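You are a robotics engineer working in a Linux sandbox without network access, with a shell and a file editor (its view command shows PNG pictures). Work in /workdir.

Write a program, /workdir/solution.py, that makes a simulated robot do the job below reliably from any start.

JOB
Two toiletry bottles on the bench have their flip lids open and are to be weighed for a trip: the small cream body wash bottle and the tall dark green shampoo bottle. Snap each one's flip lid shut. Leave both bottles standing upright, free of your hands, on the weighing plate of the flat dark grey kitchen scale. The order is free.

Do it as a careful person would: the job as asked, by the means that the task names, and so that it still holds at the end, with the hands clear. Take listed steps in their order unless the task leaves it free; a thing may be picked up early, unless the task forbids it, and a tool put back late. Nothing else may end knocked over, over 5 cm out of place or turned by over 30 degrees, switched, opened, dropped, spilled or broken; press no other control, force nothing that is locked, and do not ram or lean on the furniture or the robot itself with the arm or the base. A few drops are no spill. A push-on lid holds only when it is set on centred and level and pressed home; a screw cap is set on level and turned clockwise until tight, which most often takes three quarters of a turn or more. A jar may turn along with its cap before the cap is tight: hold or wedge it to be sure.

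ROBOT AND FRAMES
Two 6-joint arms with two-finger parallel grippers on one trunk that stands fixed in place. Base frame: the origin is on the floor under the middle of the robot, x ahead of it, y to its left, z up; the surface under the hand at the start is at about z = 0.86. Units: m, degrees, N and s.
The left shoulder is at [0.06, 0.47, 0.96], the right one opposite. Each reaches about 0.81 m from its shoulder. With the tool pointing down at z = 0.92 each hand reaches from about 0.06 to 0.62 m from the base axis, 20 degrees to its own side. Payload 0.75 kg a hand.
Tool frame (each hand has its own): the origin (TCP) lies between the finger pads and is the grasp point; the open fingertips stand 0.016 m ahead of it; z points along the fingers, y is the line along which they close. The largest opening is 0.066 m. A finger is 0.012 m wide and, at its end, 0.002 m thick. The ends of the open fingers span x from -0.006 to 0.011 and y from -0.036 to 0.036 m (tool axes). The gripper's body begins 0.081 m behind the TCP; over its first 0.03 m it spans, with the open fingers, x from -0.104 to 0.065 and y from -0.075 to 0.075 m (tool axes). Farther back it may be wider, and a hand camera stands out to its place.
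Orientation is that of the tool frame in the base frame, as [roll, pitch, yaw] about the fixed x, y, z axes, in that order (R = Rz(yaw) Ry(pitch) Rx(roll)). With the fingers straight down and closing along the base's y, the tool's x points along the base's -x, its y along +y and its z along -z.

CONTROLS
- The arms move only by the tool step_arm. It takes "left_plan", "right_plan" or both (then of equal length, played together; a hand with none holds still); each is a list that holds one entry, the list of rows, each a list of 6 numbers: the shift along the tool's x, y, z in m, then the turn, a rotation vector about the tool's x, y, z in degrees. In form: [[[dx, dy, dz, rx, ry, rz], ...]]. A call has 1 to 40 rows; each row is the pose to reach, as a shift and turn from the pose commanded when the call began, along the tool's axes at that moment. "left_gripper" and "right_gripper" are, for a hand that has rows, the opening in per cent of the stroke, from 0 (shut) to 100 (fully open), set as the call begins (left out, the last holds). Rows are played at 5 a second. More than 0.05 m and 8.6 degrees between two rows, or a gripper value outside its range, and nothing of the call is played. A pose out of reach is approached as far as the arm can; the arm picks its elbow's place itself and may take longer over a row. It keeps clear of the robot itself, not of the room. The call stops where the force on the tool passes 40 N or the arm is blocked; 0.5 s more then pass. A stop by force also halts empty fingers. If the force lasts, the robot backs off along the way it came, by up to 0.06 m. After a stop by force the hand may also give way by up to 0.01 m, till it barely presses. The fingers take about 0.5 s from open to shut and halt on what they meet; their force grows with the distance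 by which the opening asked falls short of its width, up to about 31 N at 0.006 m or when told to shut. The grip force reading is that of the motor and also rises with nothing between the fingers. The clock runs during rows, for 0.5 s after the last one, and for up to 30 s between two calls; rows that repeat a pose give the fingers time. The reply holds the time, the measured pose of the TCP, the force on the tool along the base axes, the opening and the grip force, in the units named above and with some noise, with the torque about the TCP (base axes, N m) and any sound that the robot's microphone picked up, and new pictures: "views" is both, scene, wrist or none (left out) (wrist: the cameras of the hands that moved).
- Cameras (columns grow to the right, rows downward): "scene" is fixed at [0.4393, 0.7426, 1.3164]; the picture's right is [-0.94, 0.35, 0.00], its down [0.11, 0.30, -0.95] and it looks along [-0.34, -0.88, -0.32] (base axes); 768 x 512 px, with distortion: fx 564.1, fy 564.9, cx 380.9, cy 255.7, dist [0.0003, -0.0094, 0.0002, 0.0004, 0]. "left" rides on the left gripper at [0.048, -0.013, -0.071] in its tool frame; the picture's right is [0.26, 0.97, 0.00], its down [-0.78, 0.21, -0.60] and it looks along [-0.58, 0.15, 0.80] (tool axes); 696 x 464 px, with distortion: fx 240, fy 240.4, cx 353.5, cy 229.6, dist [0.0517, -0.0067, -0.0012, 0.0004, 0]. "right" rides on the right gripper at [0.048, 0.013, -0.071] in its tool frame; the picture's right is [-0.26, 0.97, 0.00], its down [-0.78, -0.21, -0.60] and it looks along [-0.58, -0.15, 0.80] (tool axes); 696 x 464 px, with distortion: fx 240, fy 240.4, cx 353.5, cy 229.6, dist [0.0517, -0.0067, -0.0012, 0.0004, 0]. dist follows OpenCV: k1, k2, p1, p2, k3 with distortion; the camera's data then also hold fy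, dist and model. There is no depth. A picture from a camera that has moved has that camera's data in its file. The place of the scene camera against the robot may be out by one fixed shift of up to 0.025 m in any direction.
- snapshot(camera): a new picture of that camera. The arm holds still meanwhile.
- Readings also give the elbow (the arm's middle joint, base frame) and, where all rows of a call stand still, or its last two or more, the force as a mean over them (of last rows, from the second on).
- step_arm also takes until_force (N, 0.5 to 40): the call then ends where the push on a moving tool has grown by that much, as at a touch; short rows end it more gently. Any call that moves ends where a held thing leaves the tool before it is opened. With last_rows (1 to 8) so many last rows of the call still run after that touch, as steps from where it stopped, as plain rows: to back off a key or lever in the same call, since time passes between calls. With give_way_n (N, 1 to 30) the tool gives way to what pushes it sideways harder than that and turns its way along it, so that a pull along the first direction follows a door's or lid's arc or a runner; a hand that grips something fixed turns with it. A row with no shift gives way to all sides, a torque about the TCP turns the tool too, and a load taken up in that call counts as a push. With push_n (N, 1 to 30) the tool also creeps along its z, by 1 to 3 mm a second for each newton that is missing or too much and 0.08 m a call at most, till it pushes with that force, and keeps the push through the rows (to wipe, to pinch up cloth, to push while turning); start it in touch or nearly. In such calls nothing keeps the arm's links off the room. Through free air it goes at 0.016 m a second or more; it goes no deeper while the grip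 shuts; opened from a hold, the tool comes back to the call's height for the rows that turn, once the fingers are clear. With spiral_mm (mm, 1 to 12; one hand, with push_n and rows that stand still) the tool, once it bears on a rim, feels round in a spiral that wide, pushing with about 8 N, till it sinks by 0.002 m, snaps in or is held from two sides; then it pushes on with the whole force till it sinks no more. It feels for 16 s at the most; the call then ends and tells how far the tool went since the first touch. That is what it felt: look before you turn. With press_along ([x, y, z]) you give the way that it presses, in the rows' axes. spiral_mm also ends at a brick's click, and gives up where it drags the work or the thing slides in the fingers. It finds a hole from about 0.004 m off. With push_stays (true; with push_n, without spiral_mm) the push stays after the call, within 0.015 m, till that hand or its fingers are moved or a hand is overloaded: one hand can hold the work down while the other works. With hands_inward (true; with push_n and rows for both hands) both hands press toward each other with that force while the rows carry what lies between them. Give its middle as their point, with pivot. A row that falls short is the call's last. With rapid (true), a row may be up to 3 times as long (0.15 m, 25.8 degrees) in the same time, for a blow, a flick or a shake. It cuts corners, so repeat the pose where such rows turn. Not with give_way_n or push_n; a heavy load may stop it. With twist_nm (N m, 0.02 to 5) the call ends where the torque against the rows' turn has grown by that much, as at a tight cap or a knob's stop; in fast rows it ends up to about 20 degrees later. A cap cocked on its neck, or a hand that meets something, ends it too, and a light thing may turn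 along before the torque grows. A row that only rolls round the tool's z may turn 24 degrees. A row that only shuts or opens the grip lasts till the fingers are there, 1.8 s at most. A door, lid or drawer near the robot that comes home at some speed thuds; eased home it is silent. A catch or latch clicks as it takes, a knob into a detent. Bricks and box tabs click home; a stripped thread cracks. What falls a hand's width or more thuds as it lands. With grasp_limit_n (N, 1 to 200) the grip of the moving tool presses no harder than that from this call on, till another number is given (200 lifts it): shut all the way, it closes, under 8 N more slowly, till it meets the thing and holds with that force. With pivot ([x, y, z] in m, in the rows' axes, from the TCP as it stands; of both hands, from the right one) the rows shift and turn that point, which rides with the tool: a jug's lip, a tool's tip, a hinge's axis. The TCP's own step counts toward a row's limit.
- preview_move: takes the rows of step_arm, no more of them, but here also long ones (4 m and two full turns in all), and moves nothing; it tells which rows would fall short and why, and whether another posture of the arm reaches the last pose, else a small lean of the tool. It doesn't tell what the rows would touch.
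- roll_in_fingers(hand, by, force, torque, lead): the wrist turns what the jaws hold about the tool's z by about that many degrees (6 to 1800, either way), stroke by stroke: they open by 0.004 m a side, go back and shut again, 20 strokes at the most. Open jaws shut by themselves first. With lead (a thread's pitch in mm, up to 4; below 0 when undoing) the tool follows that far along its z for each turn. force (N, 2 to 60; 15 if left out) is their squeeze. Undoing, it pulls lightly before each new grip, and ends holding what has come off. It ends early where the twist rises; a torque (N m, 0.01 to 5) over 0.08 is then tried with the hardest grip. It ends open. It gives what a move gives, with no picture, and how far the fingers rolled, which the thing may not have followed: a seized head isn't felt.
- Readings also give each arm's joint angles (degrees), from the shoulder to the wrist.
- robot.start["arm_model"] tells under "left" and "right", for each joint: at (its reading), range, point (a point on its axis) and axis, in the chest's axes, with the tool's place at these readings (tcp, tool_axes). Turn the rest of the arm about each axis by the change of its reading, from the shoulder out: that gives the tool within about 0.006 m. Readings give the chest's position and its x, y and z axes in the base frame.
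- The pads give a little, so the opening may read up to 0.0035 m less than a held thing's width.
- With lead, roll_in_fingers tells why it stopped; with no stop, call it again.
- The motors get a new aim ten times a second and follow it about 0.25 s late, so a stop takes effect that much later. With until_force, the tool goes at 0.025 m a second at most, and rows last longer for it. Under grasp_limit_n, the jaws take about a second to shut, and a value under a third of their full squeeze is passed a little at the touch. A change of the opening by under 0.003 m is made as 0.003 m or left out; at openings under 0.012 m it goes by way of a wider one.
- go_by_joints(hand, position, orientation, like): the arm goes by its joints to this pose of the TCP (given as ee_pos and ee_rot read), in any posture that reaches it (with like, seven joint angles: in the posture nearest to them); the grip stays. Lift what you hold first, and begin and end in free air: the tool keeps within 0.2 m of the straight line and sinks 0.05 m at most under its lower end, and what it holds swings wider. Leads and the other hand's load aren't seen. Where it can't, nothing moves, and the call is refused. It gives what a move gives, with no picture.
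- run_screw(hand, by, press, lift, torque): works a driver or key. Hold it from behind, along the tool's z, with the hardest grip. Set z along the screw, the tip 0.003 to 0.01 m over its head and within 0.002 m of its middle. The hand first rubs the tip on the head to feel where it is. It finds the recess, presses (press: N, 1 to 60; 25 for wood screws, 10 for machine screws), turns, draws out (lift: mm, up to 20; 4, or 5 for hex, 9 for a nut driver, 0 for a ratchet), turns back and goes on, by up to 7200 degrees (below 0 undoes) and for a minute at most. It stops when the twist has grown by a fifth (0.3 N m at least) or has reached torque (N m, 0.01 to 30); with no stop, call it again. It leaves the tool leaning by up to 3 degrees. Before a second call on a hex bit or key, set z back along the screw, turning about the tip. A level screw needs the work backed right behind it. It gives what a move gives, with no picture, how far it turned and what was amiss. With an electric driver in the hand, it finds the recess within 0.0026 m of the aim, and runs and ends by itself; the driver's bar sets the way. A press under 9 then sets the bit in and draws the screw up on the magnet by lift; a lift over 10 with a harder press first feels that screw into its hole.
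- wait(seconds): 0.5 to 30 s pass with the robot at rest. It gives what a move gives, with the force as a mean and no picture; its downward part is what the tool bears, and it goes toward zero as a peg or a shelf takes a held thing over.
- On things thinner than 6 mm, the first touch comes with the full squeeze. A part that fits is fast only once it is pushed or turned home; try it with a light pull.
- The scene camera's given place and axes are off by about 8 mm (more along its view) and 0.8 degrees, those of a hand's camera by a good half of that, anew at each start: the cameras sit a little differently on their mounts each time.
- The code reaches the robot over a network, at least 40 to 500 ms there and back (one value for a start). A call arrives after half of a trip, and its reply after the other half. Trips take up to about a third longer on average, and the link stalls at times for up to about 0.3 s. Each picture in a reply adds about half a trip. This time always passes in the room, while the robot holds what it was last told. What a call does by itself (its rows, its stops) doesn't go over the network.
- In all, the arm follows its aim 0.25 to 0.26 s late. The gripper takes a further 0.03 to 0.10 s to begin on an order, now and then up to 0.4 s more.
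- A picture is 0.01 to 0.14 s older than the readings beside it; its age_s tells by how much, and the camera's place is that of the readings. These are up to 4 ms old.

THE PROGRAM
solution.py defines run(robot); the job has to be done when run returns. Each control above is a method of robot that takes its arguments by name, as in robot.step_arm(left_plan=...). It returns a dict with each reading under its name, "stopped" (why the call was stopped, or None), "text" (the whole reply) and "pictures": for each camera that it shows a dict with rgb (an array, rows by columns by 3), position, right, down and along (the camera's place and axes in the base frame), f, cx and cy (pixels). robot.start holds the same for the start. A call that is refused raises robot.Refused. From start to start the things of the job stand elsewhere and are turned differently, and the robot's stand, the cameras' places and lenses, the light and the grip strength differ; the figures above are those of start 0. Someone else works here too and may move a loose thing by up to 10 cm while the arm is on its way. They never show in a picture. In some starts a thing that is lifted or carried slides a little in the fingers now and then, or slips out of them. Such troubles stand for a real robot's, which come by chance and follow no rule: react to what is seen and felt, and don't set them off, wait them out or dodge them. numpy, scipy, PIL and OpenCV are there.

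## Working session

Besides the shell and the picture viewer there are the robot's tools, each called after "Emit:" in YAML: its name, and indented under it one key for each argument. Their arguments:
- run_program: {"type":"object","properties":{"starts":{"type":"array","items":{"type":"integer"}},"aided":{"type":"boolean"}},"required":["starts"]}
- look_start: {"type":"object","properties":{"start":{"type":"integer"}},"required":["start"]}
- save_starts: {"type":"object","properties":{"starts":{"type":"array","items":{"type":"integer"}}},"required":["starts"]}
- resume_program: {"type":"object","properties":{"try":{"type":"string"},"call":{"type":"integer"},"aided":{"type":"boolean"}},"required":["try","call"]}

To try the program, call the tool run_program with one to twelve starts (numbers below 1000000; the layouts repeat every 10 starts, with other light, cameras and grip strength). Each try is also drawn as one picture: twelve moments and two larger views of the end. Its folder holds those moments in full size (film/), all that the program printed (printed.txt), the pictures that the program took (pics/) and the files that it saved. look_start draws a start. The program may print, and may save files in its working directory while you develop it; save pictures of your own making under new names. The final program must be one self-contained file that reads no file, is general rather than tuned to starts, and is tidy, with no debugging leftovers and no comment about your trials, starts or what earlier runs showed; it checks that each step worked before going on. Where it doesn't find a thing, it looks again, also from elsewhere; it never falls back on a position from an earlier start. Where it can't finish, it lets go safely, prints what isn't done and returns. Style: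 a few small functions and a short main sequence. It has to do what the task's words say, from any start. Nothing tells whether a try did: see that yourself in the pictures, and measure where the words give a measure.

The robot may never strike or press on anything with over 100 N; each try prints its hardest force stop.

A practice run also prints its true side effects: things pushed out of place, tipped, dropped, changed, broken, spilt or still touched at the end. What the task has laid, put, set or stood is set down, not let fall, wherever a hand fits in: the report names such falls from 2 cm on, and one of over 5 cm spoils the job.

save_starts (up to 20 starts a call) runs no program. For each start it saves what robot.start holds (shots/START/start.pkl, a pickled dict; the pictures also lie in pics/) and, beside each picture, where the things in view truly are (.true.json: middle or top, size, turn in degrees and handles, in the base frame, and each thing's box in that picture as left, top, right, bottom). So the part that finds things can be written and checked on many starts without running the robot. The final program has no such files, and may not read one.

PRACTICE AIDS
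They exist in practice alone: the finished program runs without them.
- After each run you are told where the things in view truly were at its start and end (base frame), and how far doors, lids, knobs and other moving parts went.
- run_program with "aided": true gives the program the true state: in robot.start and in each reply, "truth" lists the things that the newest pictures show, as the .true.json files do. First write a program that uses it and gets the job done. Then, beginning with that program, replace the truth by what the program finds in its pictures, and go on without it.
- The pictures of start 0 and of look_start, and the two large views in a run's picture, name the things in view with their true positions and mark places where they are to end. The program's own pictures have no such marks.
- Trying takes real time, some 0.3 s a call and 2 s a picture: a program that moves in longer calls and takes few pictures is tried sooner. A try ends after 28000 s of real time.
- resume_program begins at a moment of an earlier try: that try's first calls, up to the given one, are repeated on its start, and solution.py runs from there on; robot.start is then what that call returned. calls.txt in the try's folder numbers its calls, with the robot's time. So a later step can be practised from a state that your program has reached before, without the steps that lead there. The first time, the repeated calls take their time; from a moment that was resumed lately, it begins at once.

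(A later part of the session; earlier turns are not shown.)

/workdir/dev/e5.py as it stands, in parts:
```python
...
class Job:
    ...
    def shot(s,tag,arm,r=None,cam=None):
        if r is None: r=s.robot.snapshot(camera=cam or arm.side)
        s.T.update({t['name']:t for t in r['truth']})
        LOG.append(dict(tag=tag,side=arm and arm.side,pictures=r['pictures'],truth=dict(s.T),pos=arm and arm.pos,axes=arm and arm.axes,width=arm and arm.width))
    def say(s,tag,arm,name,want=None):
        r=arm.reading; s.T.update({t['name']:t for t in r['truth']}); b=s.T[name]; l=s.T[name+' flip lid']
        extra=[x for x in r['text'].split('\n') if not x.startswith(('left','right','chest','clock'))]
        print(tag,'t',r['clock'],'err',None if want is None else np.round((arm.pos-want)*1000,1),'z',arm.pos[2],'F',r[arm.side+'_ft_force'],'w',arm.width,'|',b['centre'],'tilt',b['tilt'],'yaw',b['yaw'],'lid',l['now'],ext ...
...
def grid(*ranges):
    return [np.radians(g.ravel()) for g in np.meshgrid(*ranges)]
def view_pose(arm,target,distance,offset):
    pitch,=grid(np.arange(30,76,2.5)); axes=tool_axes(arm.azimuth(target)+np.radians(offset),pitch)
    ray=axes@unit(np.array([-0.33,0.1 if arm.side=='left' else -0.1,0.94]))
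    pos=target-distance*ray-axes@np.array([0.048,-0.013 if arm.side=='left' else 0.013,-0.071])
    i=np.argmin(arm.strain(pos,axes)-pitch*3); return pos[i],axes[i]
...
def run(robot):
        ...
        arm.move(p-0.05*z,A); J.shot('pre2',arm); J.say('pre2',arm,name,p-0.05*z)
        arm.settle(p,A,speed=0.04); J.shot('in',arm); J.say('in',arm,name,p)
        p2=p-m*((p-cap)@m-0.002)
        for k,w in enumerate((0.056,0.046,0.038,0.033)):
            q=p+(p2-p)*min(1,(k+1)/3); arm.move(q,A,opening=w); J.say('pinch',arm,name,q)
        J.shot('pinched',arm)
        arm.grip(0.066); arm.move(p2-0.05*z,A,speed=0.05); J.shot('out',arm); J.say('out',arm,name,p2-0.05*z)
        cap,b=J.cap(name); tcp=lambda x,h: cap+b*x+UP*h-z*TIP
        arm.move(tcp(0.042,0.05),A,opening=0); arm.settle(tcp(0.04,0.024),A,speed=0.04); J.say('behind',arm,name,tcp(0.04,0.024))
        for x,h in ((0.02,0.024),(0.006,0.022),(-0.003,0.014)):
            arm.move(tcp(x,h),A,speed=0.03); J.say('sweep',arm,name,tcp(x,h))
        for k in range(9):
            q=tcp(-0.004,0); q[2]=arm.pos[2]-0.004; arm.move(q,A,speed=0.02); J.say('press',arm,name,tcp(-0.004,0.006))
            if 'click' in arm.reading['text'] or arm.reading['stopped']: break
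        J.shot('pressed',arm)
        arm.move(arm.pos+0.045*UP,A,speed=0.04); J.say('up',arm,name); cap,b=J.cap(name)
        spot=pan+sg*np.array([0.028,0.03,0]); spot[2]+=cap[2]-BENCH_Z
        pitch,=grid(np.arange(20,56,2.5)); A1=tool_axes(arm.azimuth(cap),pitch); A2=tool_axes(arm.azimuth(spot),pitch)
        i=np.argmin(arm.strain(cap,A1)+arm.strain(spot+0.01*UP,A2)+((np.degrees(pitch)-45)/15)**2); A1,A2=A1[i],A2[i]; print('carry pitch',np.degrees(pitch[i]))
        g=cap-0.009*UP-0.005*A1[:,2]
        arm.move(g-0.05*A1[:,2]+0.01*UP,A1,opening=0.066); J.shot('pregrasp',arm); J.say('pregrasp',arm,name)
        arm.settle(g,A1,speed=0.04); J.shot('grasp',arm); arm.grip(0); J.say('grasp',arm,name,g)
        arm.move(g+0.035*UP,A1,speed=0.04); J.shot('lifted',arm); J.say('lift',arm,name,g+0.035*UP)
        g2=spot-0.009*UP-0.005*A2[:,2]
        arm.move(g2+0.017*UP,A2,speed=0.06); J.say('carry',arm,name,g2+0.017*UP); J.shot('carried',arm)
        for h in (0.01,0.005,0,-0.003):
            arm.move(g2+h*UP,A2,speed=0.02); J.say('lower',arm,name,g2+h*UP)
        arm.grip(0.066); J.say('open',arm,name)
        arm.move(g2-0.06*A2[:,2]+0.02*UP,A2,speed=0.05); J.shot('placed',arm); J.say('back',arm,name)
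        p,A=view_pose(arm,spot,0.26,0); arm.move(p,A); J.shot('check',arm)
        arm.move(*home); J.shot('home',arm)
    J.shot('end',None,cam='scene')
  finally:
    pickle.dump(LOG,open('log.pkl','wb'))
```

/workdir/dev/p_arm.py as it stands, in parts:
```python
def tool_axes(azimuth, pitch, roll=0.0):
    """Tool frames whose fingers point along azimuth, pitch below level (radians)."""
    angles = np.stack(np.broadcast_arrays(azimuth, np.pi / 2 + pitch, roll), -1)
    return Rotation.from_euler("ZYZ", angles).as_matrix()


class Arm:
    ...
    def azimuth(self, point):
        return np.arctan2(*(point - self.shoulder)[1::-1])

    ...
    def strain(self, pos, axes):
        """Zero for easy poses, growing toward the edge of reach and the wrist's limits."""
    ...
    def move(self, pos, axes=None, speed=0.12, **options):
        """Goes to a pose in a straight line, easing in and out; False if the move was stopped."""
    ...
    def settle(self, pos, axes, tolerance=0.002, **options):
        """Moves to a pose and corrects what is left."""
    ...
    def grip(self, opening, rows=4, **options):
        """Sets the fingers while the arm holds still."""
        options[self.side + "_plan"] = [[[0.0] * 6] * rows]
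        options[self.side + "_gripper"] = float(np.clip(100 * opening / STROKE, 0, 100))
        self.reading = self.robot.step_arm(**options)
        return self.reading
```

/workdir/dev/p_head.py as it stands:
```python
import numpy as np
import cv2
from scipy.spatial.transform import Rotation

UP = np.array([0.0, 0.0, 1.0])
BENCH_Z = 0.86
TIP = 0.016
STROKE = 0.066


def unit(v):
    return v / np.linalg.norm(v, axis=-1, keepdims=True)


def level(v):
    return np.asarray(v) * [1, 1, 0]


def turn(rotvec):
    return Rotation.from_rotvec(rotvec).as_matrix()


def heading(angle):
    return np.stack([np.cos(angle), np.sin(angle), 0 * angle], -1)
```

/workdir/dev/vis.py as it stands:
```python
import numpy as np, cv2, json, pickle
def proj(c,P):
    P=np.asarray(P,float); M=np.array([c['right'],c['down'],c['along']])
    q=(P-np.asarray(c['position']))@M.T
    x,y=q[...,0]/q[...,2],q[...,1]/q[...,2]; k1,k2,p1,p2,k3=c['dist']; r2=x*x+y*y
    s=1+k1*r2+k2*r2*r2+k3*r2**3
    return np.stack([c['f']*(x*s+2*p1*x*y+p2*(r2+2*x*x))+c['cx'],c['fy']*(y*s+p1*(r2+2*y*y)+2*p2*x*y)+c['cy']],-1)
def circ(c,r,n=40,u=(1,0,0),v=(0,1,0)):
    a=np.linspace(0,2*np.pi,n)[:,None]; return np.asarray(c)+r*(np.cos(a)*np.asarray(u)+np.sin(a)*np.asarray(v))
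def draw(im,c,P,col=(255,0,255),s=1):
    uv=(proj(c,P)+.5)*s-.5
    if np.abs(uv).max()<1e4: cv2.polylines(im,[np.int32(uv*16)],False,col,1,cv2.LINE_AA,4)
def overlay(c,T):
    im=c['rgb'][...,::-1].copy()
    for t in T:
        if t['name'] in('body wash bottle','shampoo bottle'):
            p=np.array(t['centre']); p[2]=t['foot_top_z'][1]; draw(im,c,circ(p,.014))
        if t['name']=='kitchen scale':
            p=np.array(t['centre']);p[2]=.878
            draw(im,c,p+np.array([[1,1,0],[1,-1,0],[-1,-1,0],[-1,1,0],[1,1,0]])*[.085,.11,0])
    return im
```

Emit:
run_program:
  starts: [0]
  aided: true

```text
start 0: the program ran to its end; ended at 169 s after 118 calls; force stops 1, the hardest at 42 N; side effects: none; picture: runs/006_start0/film.png
truly, at the start (base frame, m): body wash bottle flip lid middle [0.314, 0.333, 1.002], turned to 110.0 degrees (shut 0.0, open 150.0); body wash bottle middle [0.32, 0.31, 0.923], turned 15.0 degrees; kitchen scale pan top [0.35, 0.072, 0.878], turned 180.0 degrees; shampoo bottle flip lid middle [0.334, -0.097, 1.072], turned to 110.0 degrees (shut 0.0, open 150.0); shampoo bottle middle [0.327, -0.074, 0.958], turned -162.0 degrees; kitchen scale tare button middle [0.295, 0.176, 0.879], slid to -0.0 (shut 0.0, open 0.002); clothespin jaw middle [0.475, -0.368, 0.869], turned to -0.0 degrees (shut 0.0, open 14.0); clothespin middle [0.483, -0.371, 0.869], turned -89.0 degrees; kitchen scale middle [0.35, 0.09, 0.869], turned 180.0 degrees; clothespin jaw middle [0.503, -0.372, 0.869], turned to -0.0 degrees (shut 0.0, open 14.0); clothespin middle [0.511, -0.375, 0.869], turned -88.0 degrees; clothespin jaw middle [0.531, -0.367, 0.869], turned to -0.0 degrees (shut 0.0, open 14.0); clothespin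 jaw middle [0.475, -0.277, 0.869], turned to -0.0 degrees (shut 0.0, open 14.0); clothespin middle [0.539, -0.37, 0.869], turned -87.0 degrees; clothespin middle [0.483, -0.28, 0.869], turned -86.0 degrees; peg tray middle [0.53, -0.325, 0.872], turned -90.0 degrees
truly, at the end (base frame, m): body wash bottle flip lid middle [0.326, 0.313, 0.991], turned to -0.0 degrees (shut 0.0, open 150.0); body wash bottle middle [0.326, 0.313, 0.923], turned 23.0 degrees; kitchen scale pan top [0.35, 0.072, 0.878], turned 180.0 degrees; shampoo bottle flip lid middle [0.308, 0.059, 1.079], turned to -0.0 degrees (shut 0.0, open 150.0); shampoo bottle middle [0.309, 0.058, 0.976], turned -148.0 degrees
truly, parts that move: body wash bottle flip lid turns from 0 (shut) to 150 (open) degrees: 110 at the start, -0 to 110 on the way, -0 at the end; shampoo bottle flip lid turns from 0 (shut) to 150 (open) degrees: 110 at the start, -0 to 110 on the way, -0 at the end; kitchen scale tare button slides from 0 (shut) to 2 (open) mm: -0 at the start, -0 to -0 on the way, -0 at the end; clothespin jaw turns from 0 (shut) to 14 (open) degrees: -0 at the start, -0 to -0 on the way, -0 at the end; clothespin jaw turns from 0 (shut) to 14 (open) degrees: -0 at the start, -0 to -0 on the way, -0 at the end; clothespin jaw turns from 0 (shut) to 14 (open) degrees: -0 at the start, -0 to -0 on the way, -0 at the end; clothespin jaw turns from 0 (shut) to 14 (open) degrees: -0 at the start, -0 to -0 on the way, -0 at the end; clothespin jaw turns from 0 (shut) to 14 (open) degrees: -0 at the start, -0 to -0 on the way, -0 at the end
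072, 0.959] tilt 1 yaw -162.0 lid -0.0 ['stops so far: 1, the hardest at 42 N']
press t 128.0 err [ 0.6 -0.6  8. ] z 1.0833 F [0.2, 1.9, 24.0] w 0.0 | [0.327, -0.072, 0.959] tilt 1 yaw -163.0 lid -0.0 ['stops so far: 1, the hardest at 42 N']
press t 129.2 err [ 0.5 -0.7  8.1] z 1.0834 F [-0.8, -1.6, 23.4] w 0.0 | [0.327, -0.072, 0.959] tilt 1 yaw -163.0 lid -0.0 ['stops so far: 1, the hardest at 42 N']
press t 130.4 err [ 0.2 -0.6  8.1] z 1.0834 F [-2.0, -2.8, 24.3] w 0.0 | [0.327, -0.072, 0.959] tilt 1 yaw -163.0 lid -0.0 ['stops so far: 1, the hardest at 42 N']
press t 131.6 err [-0.1  0.   8.1] z 1.0834 F [-0.6, 6.9, 35.1] w 0.0 | [0.327, -0.072, 0.959] tilt 1 yaw -163.0 lid -0.0 ['stops so far: 1, the hardest at 42 N']
up t 134.4 err None z 1.0921 F [-5.4, -15.6, -7.7] w 0.0 | [0.327, -0.073, 0.958] tilt 0 yaw -163.0 lid -0.0 ['stops so far: 1, the hardest at 42 N']
carry pitch 45.0
pregrasp t 137.0 err None z 1.0944 F [6.6, 12.4, 5.7] w 0.0659 | [0.327, -0.073, 0.958] tilt 0 yaw -163.0 lid -0.0 ['stops so far: 1, the hardest at 42 N']
grasp t 144.4 err [ 3.4 -2.3 -0.1] z 1.0514 F [3.1, 2.9, 0.6] w 0.0309 | [0.328, -0.069, 0.959] tilt 2 yaw -156.0 lid -0.0 ['stops so far: 1, the hardest at 42 N']
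lift t 146.9 err [-1.1  1.8 -9.1] z 1.0774 F [2.0, 1.4, -14.8] w 0.0304 | [0.318, -0.063, 0.985] tilt 4 yaw -156.0 lid -0.0 ['stops so far: 1, the hardest at 42 N']
carry t 151.1 err [ 0.3 -1.2  4.6] z 1.0911 F [-9.4, -18.8, -12.5] w 0.0304 | [0.315, 0.049, 0.999] tilt 4 yaw -149.0 lid -0.0 ['stops so far: 1, the hardest at 42 N']
lower t 153.0 err [-1.1 -0.3  0.2] z 1.0797 F [2.1, 1.3, 4.5] w 0.0304 | [0.313, 0.049, 0.987] tilt 4 yaw -149.0 lid -0.0 ['stops so far: 1, the hardest at 42 N']
lower t 154.5 err [ 0.1  0.1 -3.5] z 1.071 F [6.0, 9.7, 2.6] w 0.0304 | [0.314, 0.051, 0.979] tilt 5 yaw -149.0 lid -0.0 ['stops so far: 1, the hardest at 42 N']
lower t 155.5 err [ 0.6 -0.3  1. ] z 1.0705 F [1.3, 0.1, -1.3] w 0.0304 | [0.315, 0.05, 0.979] tilt 4 yaw -149.0 lid -0.0 ['stops so far: 1, the hardest at 42 N']
lower t 156.7 err [0.2 0.5 3.8] z 1.0703 F [1.6, -0.2, 4.4] w 0.0304 | [0.315, 0.051, 0.978] tilt 4 yaw -149.0 lid -0.0 ['stops so far: 1, the hardest at 42 N']
open t 158.3 err None z 1.0701 F [4.2, 5.3, 6.8] w 0.066 | [0.309, 0.058, 0.976] tilt 0 yaw -148.0 lid -0.0 ['stops so far: 1, the hardest at 42 N']
back t 161.7 err None z 1.136 F [1.8, 2.7, -7.8] w 0.066 | [0.309, 0.058, 0.976] tilt 0 yaw -148.0 lid -0.0 ['stops so far: 1, the hardest at 42 N']
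```

```bash
cd /workdir; sed -E 's/ +/ /g' $(ls -d runs/* | tail -1)/printed.txt
```

```text
mid t 13.8 err [ 1.9 -0.1 -0.6] z 1.1274 F [7.3, -5.6, 9.4] w 0.066 | [0.32, 0.31, 0.923] tilt 0 yaw 15.0 lid 110.0 
mid t 16.5 err [-0.3 -0.7 -1.1] z 1.094 F [-1.8, 4.7, -1.6] w 0.066 | [0.32, 0.31, 0.923] tilt 0 yaw 15.0 lid 110.0 
pinch off,pitch,roll [45. 50. 10.] lean 6.0 skew 9.0 back 0.0327 cost 1.4
pre t 19.1 err [ 0.6 -0.7 0.7] z 1.0637 F [3.1, -0.5, 4.4] w 0.066 | [0.32, 0.31, 0.923] tilt 0 yaw 15.0 lid 110.0 
pre2 t 20.7 err [-0.6 0.6 1. ] z 1.0287 F [-2.0, -0.6, 7.5] w 0.066 | [0.32, 0.31, 0.923] tilt 0 yaw 15.0 lid 110.0 
in t 23.9 err [ 0.9 -0.5 -0.1] z 0.9893 F [-1.3, -1.0, 6.6] w 0.066 | [0.32, 0.31, 0.923] tilt 0 yaw 15.0 lid 110.0 
pinch t 25.1 err [ 0.4 0.3 -0.7] z 0.9885 F [-2.0, 2.5, 0.4] w 0.056 | [0.32, 0.31, 0.923] tilt 0 yaw 15.0 lid 105.8 
pinch t 26.1 err [0.8 0.2 0.7] z 0.9897 F [-3.9, 8.0, -3.4] w 0.046 | [0.32, 0.31, 0.924] tilt 0 yaw 15.0 lid 93.0 
pinch t 27.1 err [-0.5 -1.6 0.2] z 0.989 F [-2.8, 9.9, -3.9] w 0.0369 | [0.32, 0.309, 0.924] tilt 1 yaw 15.0 lid 30.7 
pinch t 28.2 err [-0.8 0.1 -0.3] z 0.9885 F [5.8, -11.1, 2.4] w 0.0332 | [0.32, 0.31, 0.924] tilt 1 yaw 15.0 lid -0.0 ['heard: click']
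out t 32.6 err [ 0.3 -1.3 1.2] z 1.0283 F [2.1, -1.9, -7.3] w 0.066 | [0.32, 0.309, 0.923] tilt 0 yaw 15.0 lid -0.0 
behind t 36.2 err [-0.6 0.2 0.4] z 1.0237 F [-2.1, 0.7, 6.8] w 0.0 | [0.32, 0.309, 0.923] tilt 0 yaw 15.0 lid -0.0 
sweep t 38.2 err [ 1.1 -1.2 0.8] z 1.0241 F [-2.7, 9.5, -4.8] w 0.0 | [0.32, 0.309, 0.923] tilt 0 yaw 15.0 lid -0.0 
sweep t 39.8 err [ 0.4 0.7 -0.8] z 1.0205 F [-2.3, 9.1, -4.4] w 0.0 | [0.32, 0.309, 0.923] tilt 0 yaw 15.0 lid -0.0 
sweep t 41.4 err [-0.8 0.9 0.8] z 1.0141 F [-3.2, 5.6, -0.2] w 0.0 | [0.32, 0.309, 0.923] tilt 0 yaw 15.0 lid -0.0 
press t 42.6 err [ 0.6 -0.7 6.8] z 1.0121 F [-4.1, -1.4, 10.0] w 0.0 | [0.321, 0.309, 0.924] tilt 1 yaw 15.0 lid -0.0 
press t 44.1 err [ 2.6 -1. 6.7] z 1.012 F [-0.4, -7.3, 17.5] w 0.0 | [0.322, 0.309, 0.924] tilt 1 yaw 15.0 lid -0.0 
press t 45.3 err [ 1.5 -1.6 6.4] z 1.0117 F [1.3, -2.6, 17.1] w 0.0 | [0.321, 0.308, 0.924] tilt 1 yaw 15.0 lid -0.0 
press t 46.5 err [ 1.2 -1.1 6.2] z 1.0115 F [0.5, -8.5, 24.6] w 0.0 | [0.321, 0.309, 0.924] tilt 1 yaw 15.0 lid -0.0 
press t 47.7 err [ 1.1 -0.2 6.2] z 1.0115 F [-5.1, -3.6, 26.6] w 0.0 | [0.321, 0.309, 0.924] tilt 0 yaw 15.0 lid -0.0 
press t 48.9 err [1.2 0. 6. ] z 1.0113 F [-5.5, -6.8, 34.6] w 0.0 | [0.321, 0.309, 0.923] tilt 0 yaw 15.0 lid -0.0 
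press t 50.1 err [1.2 0.1 6. ] z 1.0113 F [-3.7, -3.1, 37.8] w 0.0 | [0.321, 0.309, 0.923] tilt 0 yaw 15.0 lid -0.0 
press t 51.4 err [1.9 0.3 7.1] z 1.0124 F [0.2, 2.6, 1.0] w 0.0 | [0.322, 0.309, 0.924] tilt 0 yaw 15.0 lid -0.0 ['stops so far: 1, the hardest at 42 N', 'stopped in row 3 (left hand): the force on the tool passed its limit at 42 N (the readings are from after the stop); the commanded pose is now the measured one']
up t 54.2 err None z 1.0607 F [1.0, -1.1, -8.8] w 0.0 | [0.321, 0.309, 0.923] tilt 0 yaw 15.0 lid -0.0 ['stops so far: 1, the hardest at 42 N']
carry pitch 47.5
pregrasp t 56.8 err None z 1.0267 F [6.1, -6.8, 5.7] w 0.066 | [0.321, 0.309, 0.923] tilt 0 yaw 15.0 lid -0.0 ['stops so far: 1, the hardest at 42 N']
grasp t 62.0 err [-0. 0.5 0. ] z 0.9817 F [1.7, 0.8, 7.9] w 0.031 | [0.321, 0.309, 0.924] tilt 0 yaw 14.0 lid -0.0 ['stops so far: 1, the hardest at 42 N']
lift t 64.6 err [ 0.3 -1.7 0.8] z 1.0175 F [-3.0, 1.6, -3.7] w 0.0 | [0.326, 0.313, 0.923] tilt 0 yaw 23.0 lid 0.0 ['stops so far: 1, the hardest at 42 N', 'stopped in row 8 (left hand): the held thing left the tool; the commanded pose is now the measured one']
carry t 71.7 err [-0.1 0.3 -7.9] z 1.0088 F [-9.2, 9.2, -4.0] w 0.0 | [0.326, 0.313, 0.923] tilt 0 yaw 23.0 lid -0.0 ['stops so far: 1, the hardest at 42 N']
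lower t 72.9 err [-0.4 1.7 -2.8] z 1.0069 F [9.3, -11.8, 0.4] w 0.0 | [0.326, 0.313, 0.923] tilt 0 yaw 23.0 lid -0.0 ['stops so far: 1, the hardest at 42 N']
lower t 74.1 err [0.1 0.5 1. ] z 1.0057 F [-0.7, 0.4, 4.8] w 0.0 | [0.326, 0.313, 0.923] tilt 0 yaw 23.0 lid -0.0 ['stops so far: 1, the hardest at 42 N']
lower t 75.5 err [ 0.3 -0.4 0.1] z 0.9998 F [1.8, -0.4, 7.6] w 0.0 | [0.326, 0.313, 0.923] tilt 0 yaw 23.0 lid -0.0 ['stops so far: 1, the hardest at 42 N']
lower t 76.8 err [-0.5 0.2 -0.3] z 0.9964 F [1.6, -1.1, 6.5] w 0.0 | [0.326, 0.313, 0.923] tilt 0 yaw 23.0 lid -0.0 ['stops so far: 1, the hardest at 42 N']
open t 78.6 err None z 0.994 F [-2.1, 1.6, 3.6] w 0.0659 | [0.326, 0.313, 0.923] tilt 0 yaw 23.0 lid -0.0 ['stops so far: 1, the hardest at 42 N']
back t 82.0 err None z 1.0661 F [1.6, -2.7, -9.1] w 0.0659 | [0.326, 0.313, 0.923] tilt 0 yaw 23.0 lid -0.0 ['stops so far: 1, the hardest at 42 N']
mid t 91.4 err [2.6 1.1 0.9] z 1.1989 F [-7.4, -16.4, -16.8] w 0.066 | [0.327, -0.074, 0.958] tilt 0 yaw -162.0 lid 110.0 ['stops so far: 1, the hardest at 42 N']
mid t 94.1 err [ 1. -0.4 -4.5] z 1.1606 F [-10.3, -12.1, -14.1] w 0.066 | [0.327, -0.074, 0.958] tilt 0 yaw -162.0 lid 110.0 ['stops so far: 1, the hardest at 42 N']
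pinch off,pitch,roll [-40. 50. -10.] lean 6.0 skew 6.0 back 0.0325 cost 1.0
pre t 98.0 err [-2.3 1.4 3.1] z 1.1361 F [1.0, 1.4, 4.4] w 0.066 | [0.327, -0.074, 0.958] tilt 0 yaw -162.0 lid 110.0 ['stops so far: 1, the hardest at 42 N']
pre2 t 99.6 err [ 0.6 -1.9 0.3] z 1.098 F [-0.9, 0.9, 6.9] w 0.066 | [0.327, -0.074, 0.958] tilt 0 yaw -162.0 lid 110.0 ['stops so far: 1, the hardest at 42 N']
in t 102.8 err [-0.6 0.8 0.1] z 1.0595 F [-0.8, 0.5, 6.1] w 0.066 | [0.327, -0.074, 0.958] tilt 0 yaw -162.0 lid 110.0 ['stops so far: 1, the hardest at 42 N']
pinch t 103.9 err [ 1.9 0.1 -2.7] z 1.0565 F [2.1, 8.7, 5.6] w 0.056 | [0.327, -0.074, 0.958] tilt 0 yaw -162.0 lid 110.0 ['stops so far: 1, the hardest at 42 N']
pinch t 105.0 err [-0.2 0.4 1.8] z 1.0608 F [-4.1, -13.7, -5.8] w 0.0461 | [0.327, -0.073, 0.959] tilt 0 yaw -162.0 lid 94.2 ['stops so far: 1, the hardest at 42 N']
pinch t 106.2 err [-0.5 -0. 2.2] z 1.061 F [-4.5, -12.9, -5.2] w 0.0381 | [0.326, -0.071, 0.959] tilt 2 yaw -162.0 lid 95.7 ['stops so far: 1, the hardest at 42 N']
pinch t 107.2 err [-0.3 1.2 1.5] z 1.0603 F [-4.9, -9.4, 0.0] w 0.0364 | [0.326, -0.07, 0.959] tilt 2 yaw -162.0 lid 98.3 ['stops so far: 1, the hardest at 42 N']
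out t 111.4 err [ 1.2 -0.4 -2.5] z 1.0946 F [1.3, 0.0, -9.0] w 0.066 | [0.327, -0.074, 0.958] tilt 0 yaw -162.0 lid 97.7 ['stops so far: 1, the hardest at 42 N']
behind t 115.2 err [-0.4 0.4 1.4] z 1.0947 F [-0.4, 1.7, 6.7] w 0.0 | [0.327, -0.074, 0.958] tilt 0 yaw -162.0 lid 97.7 ['stops so far: 1, the hardest at 42 N']
sweep t 117.2 err [0.7 1.4 0.1] z 1.0934 F [-5.0, -14.8, -7.2] w 0.0 | [0.327, -0.074, 0.958] tilt 0 yaw -162.0 lid 52.2 ['stops so far: 1, the hardest at 42 N']
sweep t 118.8 err [-0.5 0.3 -0.2] z 1.0911 F [-4.3, -14.9, -8.0] w 0.0 | [0.327, -0.074, 0.958] tilt 0 yaw -162.0 lid 19.7 ['stops so far: 1, the hardest at 42 N']
sweep t 120.5 err [ 0.7 -2.4 1.2] z 1.0845 F [-5.9, -13.1, -3.2] w 0.0 | [0.327, -0.074, 0.959] tilt 0 yaw -162.0 lid -0.0 ['heard: click', 'stops so far: 1, the hardest at 42 N']
press t 121.9 err [1.2 0.5 9.7] z 1.085 F [0.6, 2.6, 13.3] w 0.0 | [0.327, -0.072, 0.959] tilt 1 yaw -162.0 lid -0.0 ['stops so far: 1, the hardest at 42 N']
press t 123.1 err [-0.8 1.4 8.8] z 1.0841 F [-0.6, 3.5, 14.1] w 0.0 | [0.327, -0.071, 0.959] tilt 2 yaw -162.0 lid -0.0 ['stops so far: 1, the hardest at 42 N']
press t 124.3 err [0. 0.5 8.4] z 1.0837 F [-2.4, -3.8, 11.0] w 0.0 | [0.327, -0.072, 0.959] tilt 1 yaw -162.0 lid -0.0 ['stops so far: 1, the hardest at 42 N']
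press t 125.5 err [ 1. -0.5 8.1] z 1.0834 F [-1.5, 5.9, 20.4] w 0.0 | [0.328, -0.072, 0.959] tilt 1 yaw -162.0 lid -0.0 ['stops so far: 1, the hardest at 42 N']
press t 126.8 err [ 0.7 -0.5 8. ] z 1.0833 F [-2.0, 2.4, 21.6] w 0.0 | [0.327, -0.072, 0.959] tilt 1 yaw -162.0 lid -0.0 ['stops so far: 1, the hardest at 42 N']
press t 128.0 err [ 0.6 -0.6 8. ] z 1.0833 F [0.2, 1.9, 24.0] w 0.0 | [0.327, -0.072, 0.959] tilt 1 yaw -163.0 lid -0.0 ['stops so far: 1, the hardest at 42 N']
press t 129.2 err [ 0.5 -0.7 8.1] z 1.0834 F [-0.8, -1.6, 23.4] w 0.0 | [0.327, -0.072, 0.959] tilt 1 yaw -163.0 lid -0.0 ['stops so far: 1, the hardest at 42 N']
press t 130.4 err [ 0.2 -0.6 8.1] z 1.0834 F [-2.0, -2.8, 24.3] w 0.0 | [0.327, -0.072, 0.959] tilt 1 yaw -163.0 lid -0.0 ['stops so far: 1, the hardest at 42 N']
press t 131.6 err [-0.1 0. 8.1] z 1.0834 F [-0.6, 6.9, 35.1] w 0.0 | [0.327, -0.072, 0.959] tilt 1 yaw -163.0 lid -0.0 ['stops so far: 1, the hardest at 42 N']
up t 134.4 err None z 1.0921 F [-5.4, -15.6, -7.7] w 0.0 | [0.327, -0.073, 0.958] tilt 0 yaw -163.0 lid -0.0 ['stops so far: 1, the hardest at 42 N']
carry pitch 45.0
pregrasp t 137.0 err None z 1.0944 F [6.6, 12.4, 5.7] w 0.0659 | [0.327, -0.073, 0.958] tilt 0 yaw -163.0 lid -0.0 ['stops so far: 1, the hardest at 42 N']
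grasp t 144.4 err [ 3.4 -2.3 -0.1] z 1.0514 F [3.1, 2.9, 0.6] w 0.0309 | [0.328, -0.069, 0.959] tilt 2 yaw -156.0 lid -0.0 ['stops so far: 1, the hardest at 42 N']
lift t 146.9 err [-1.1 1.8 -9.1] z 1.0774 F [2.0, 1.4, -14.8] w 0.0304 | [0.318, -0.063, 0.985] tilt 4 yaw -156.0 lid -0.0 ['stops so far: 1, the hardest at 42 N']
carry t 151.1 err [ 0.3 -1.2 4.6] z 1.0911 F [-9.4, -18.8, -12.5] w 0.0304 | [0.315, 0.049, 0.999] tilt 4 yaw -149.0 lid -0.0 ['stops so far: 1, the hardest at 42 N']
lower t 153.0 err [-1.1 -0.3 0.2] z 1.0797 F [2.1, 1.3, 4.5] w 0.0304 | [0.313, 0.049, 0.987] tilt 4 yaw -149.0 lid -0.0 ['stops so far: 1, the hardest at 42 N']
lower t 154.5 err [ 0.1 0.1 -3.5] z 1.071 F [6.0, 9.7, 2.6] w 0.0304 | [0.314, 0.051, 0.979] tilt 5 yaw -149.0 lid -0.0 ['stops so far: 1, the hardest at 42 N']
lower t 155.5 err [ 0.6 -0.3 1. ] z 1.0705 F [1.3, 0.1, -1.3] w 0.0304 | [0.315, 0.05, 0.979] tilt 4 yaw -149.0 lid -0.0 ['stops so far: 1, the hardest at 42 N']
lower t 156.7 err [0.2 0.5 3.8] z 1.0703 F [1.6, -0.2, 4.4] w 0.0304 | [0.315, 0.051, 0.978] tilt 4 yaw -149.0 lid -0.0 ['stops so far: 1, the hardest at 42 N']
open t 158.3 err None z 1.0701 F [4.2, 5.3, 6.8] w 0.066 | [0.309, 0.058, 0.976] tilt 0 yaw -148.0 lid -0.0 ['stops so far: 1, the hardest at 42 N']
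back t 161.7 err None z 1.136 F [1.8, 2.7, -7.8] w 0.066 | [0.309, 0.058, 0.976] tilt 0 yaw -148.0 lid -0.0 ['stops so far: 1, the hardest at 42 N']
```

```bash
cd /workdir/dev; python3 -c "
from vis import *; from plt import grid
log=pickle.load(open('../runs/006_start0/log.pkl','rb'))
ims=[]
for e in log:
    if e['tag'] in ('pre2','in','pinched','out','pressed','pregrasp','grasp','lifted','placed','check'):
        im=e['pictures'][e['side']]['rgb'][20:280,190:520,::-1].copy(); cv2.putText(im,e['tag'],(3,250),0,.6,(255,0,255),2); ims.append(im)
cv2.imwrite('w.png',grid(ims,5))
"
```

```text
(no output)
```

View /workdir/dev/w.png

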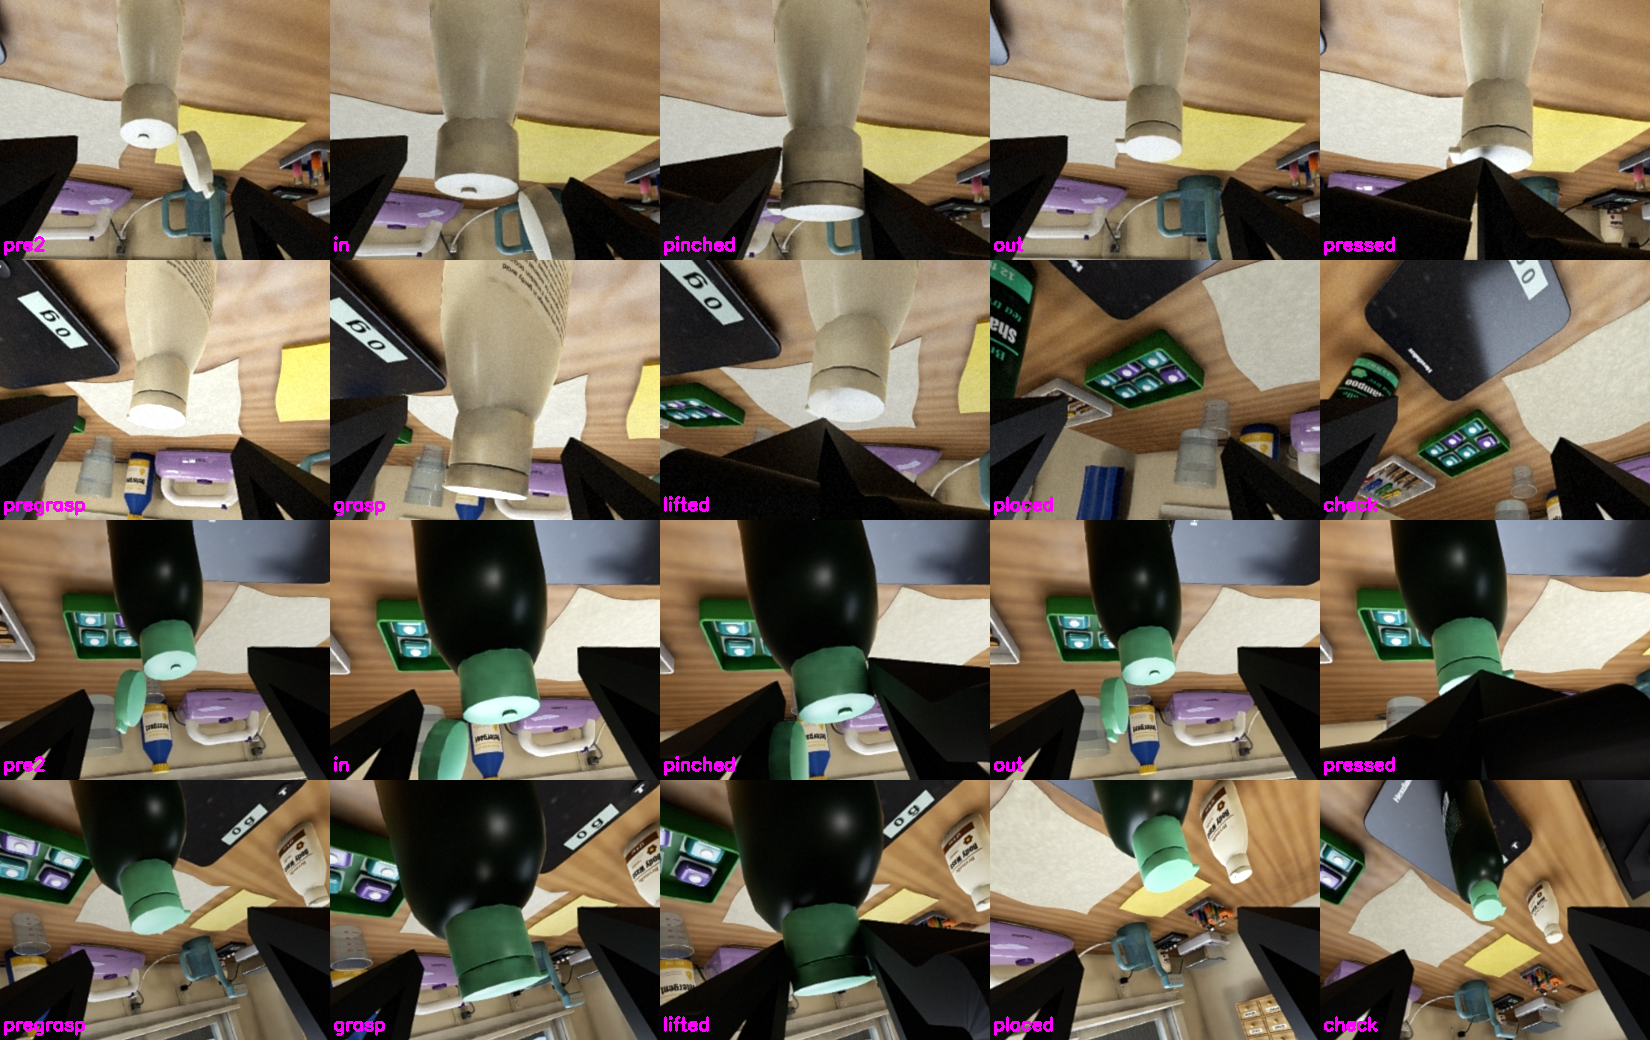

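```bash
cd /workdir
python3 - <<'E'
s=open('dev/e5.py').read()
s=s.replace("LOG=[]","LOG=[]\nimport sys\n_f=open('log.txt','w')\n_p=print\ndef print(*a): _p(*a,file=_f,flush=True)")
s=s.replace("('left','right','chest','clock')","('left','right','chest','clock','stops so')")
s=s.replace("        for k in range(9):\n","        for k in range(5):\n            if J.T[name+' flip lid']['now']<1: break\n")
s=s.replace("((0.02,0.024),(0.006,0.022),(-0.003,0.014))","((0.02,0.026),(0.006,0.024),(-0.003,0.017))").replace("tcp(0.04,0.024)","tcp(0.04,0.026)")
a=s.index("        spot=pan+"); b=s.index("        for h in (0.01,")
s=s[:a]+'''        for off in (0,25*sg):
            p,A=view_pose(arm,pan+0.03*heading(arm.azimuth(pan)),0.36,off); arm.move(arm.pos+0.05*UP); arm.move(p,A); J.shot('scale',arm)
        pan=np.array(J.T['kitchen scale pan']['top'])
        for attempt in range(3):
            cap,b=J.cap(name)
            if J.T[name]['tilt']>10: print('TIPPED'); return
            spot=pan+sg*np.array([0.028,0.03,0]); spot[2]+=cap[2]-BENCH_Z
            pitch,=grid(np.arange(20,56,2.5)); A1=tool_axes(arm.azimuth(cap),pitch); A2=tool_axes(arm.azimuth(spot),pitch)
            i=np.argmin(arm.strain(cap,A1)+arm.strain(spot+0.01*UP,A2)+((np.degrees(pitch)-45)/15)**2); A1,A2=A1[i],A2[i]; print('carry pitch',np.degrees(pitch[i]))
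            g=cap-0.007*UP-0.003*A1[:,2]
            arm.move(g-0.06*A1[:,2]+0.04*UP,A1,opening=0.066); arm.move(g-0.05*A1[:,2]+0.01*UP,A1); J.shot('pregrasp',arm); J.say('pregrasp',arm,name)
            arm.settle(g,A1,speed=0.04); arm.grip(0); J.say('grasp',arm,name,g)
            ok=arm.move(g+0.033*UP,A1,speed=0.04); J.shot('lifted',arm); J.say('lift',arm,name,g+0.033*UP)
            g2=spot-0.007*UP-0.003*A2[:,2]
            if ok: ok=arm.move(g2+0.015*UP,A2,speed=0.06); J.say('carry',arm,name,g2+0.015*UP); J.shot('carried',arm); J.shot('carried',None,cam='scene')
            if ok and arm.width>0.01: break
            arm.grip(0.066); arm.move(arm.pos+0.06*UP); J.shot('lost',arm); J.shot('lost',None,cam='scene'); J.say('lost',arm,name)
'''+s[b:]
open('dev/e5.py','w').write(s)
E
cat dev/p_head.py dev/p_arm.py dev/e5.py > solution.py
```

```text
(no output)
```

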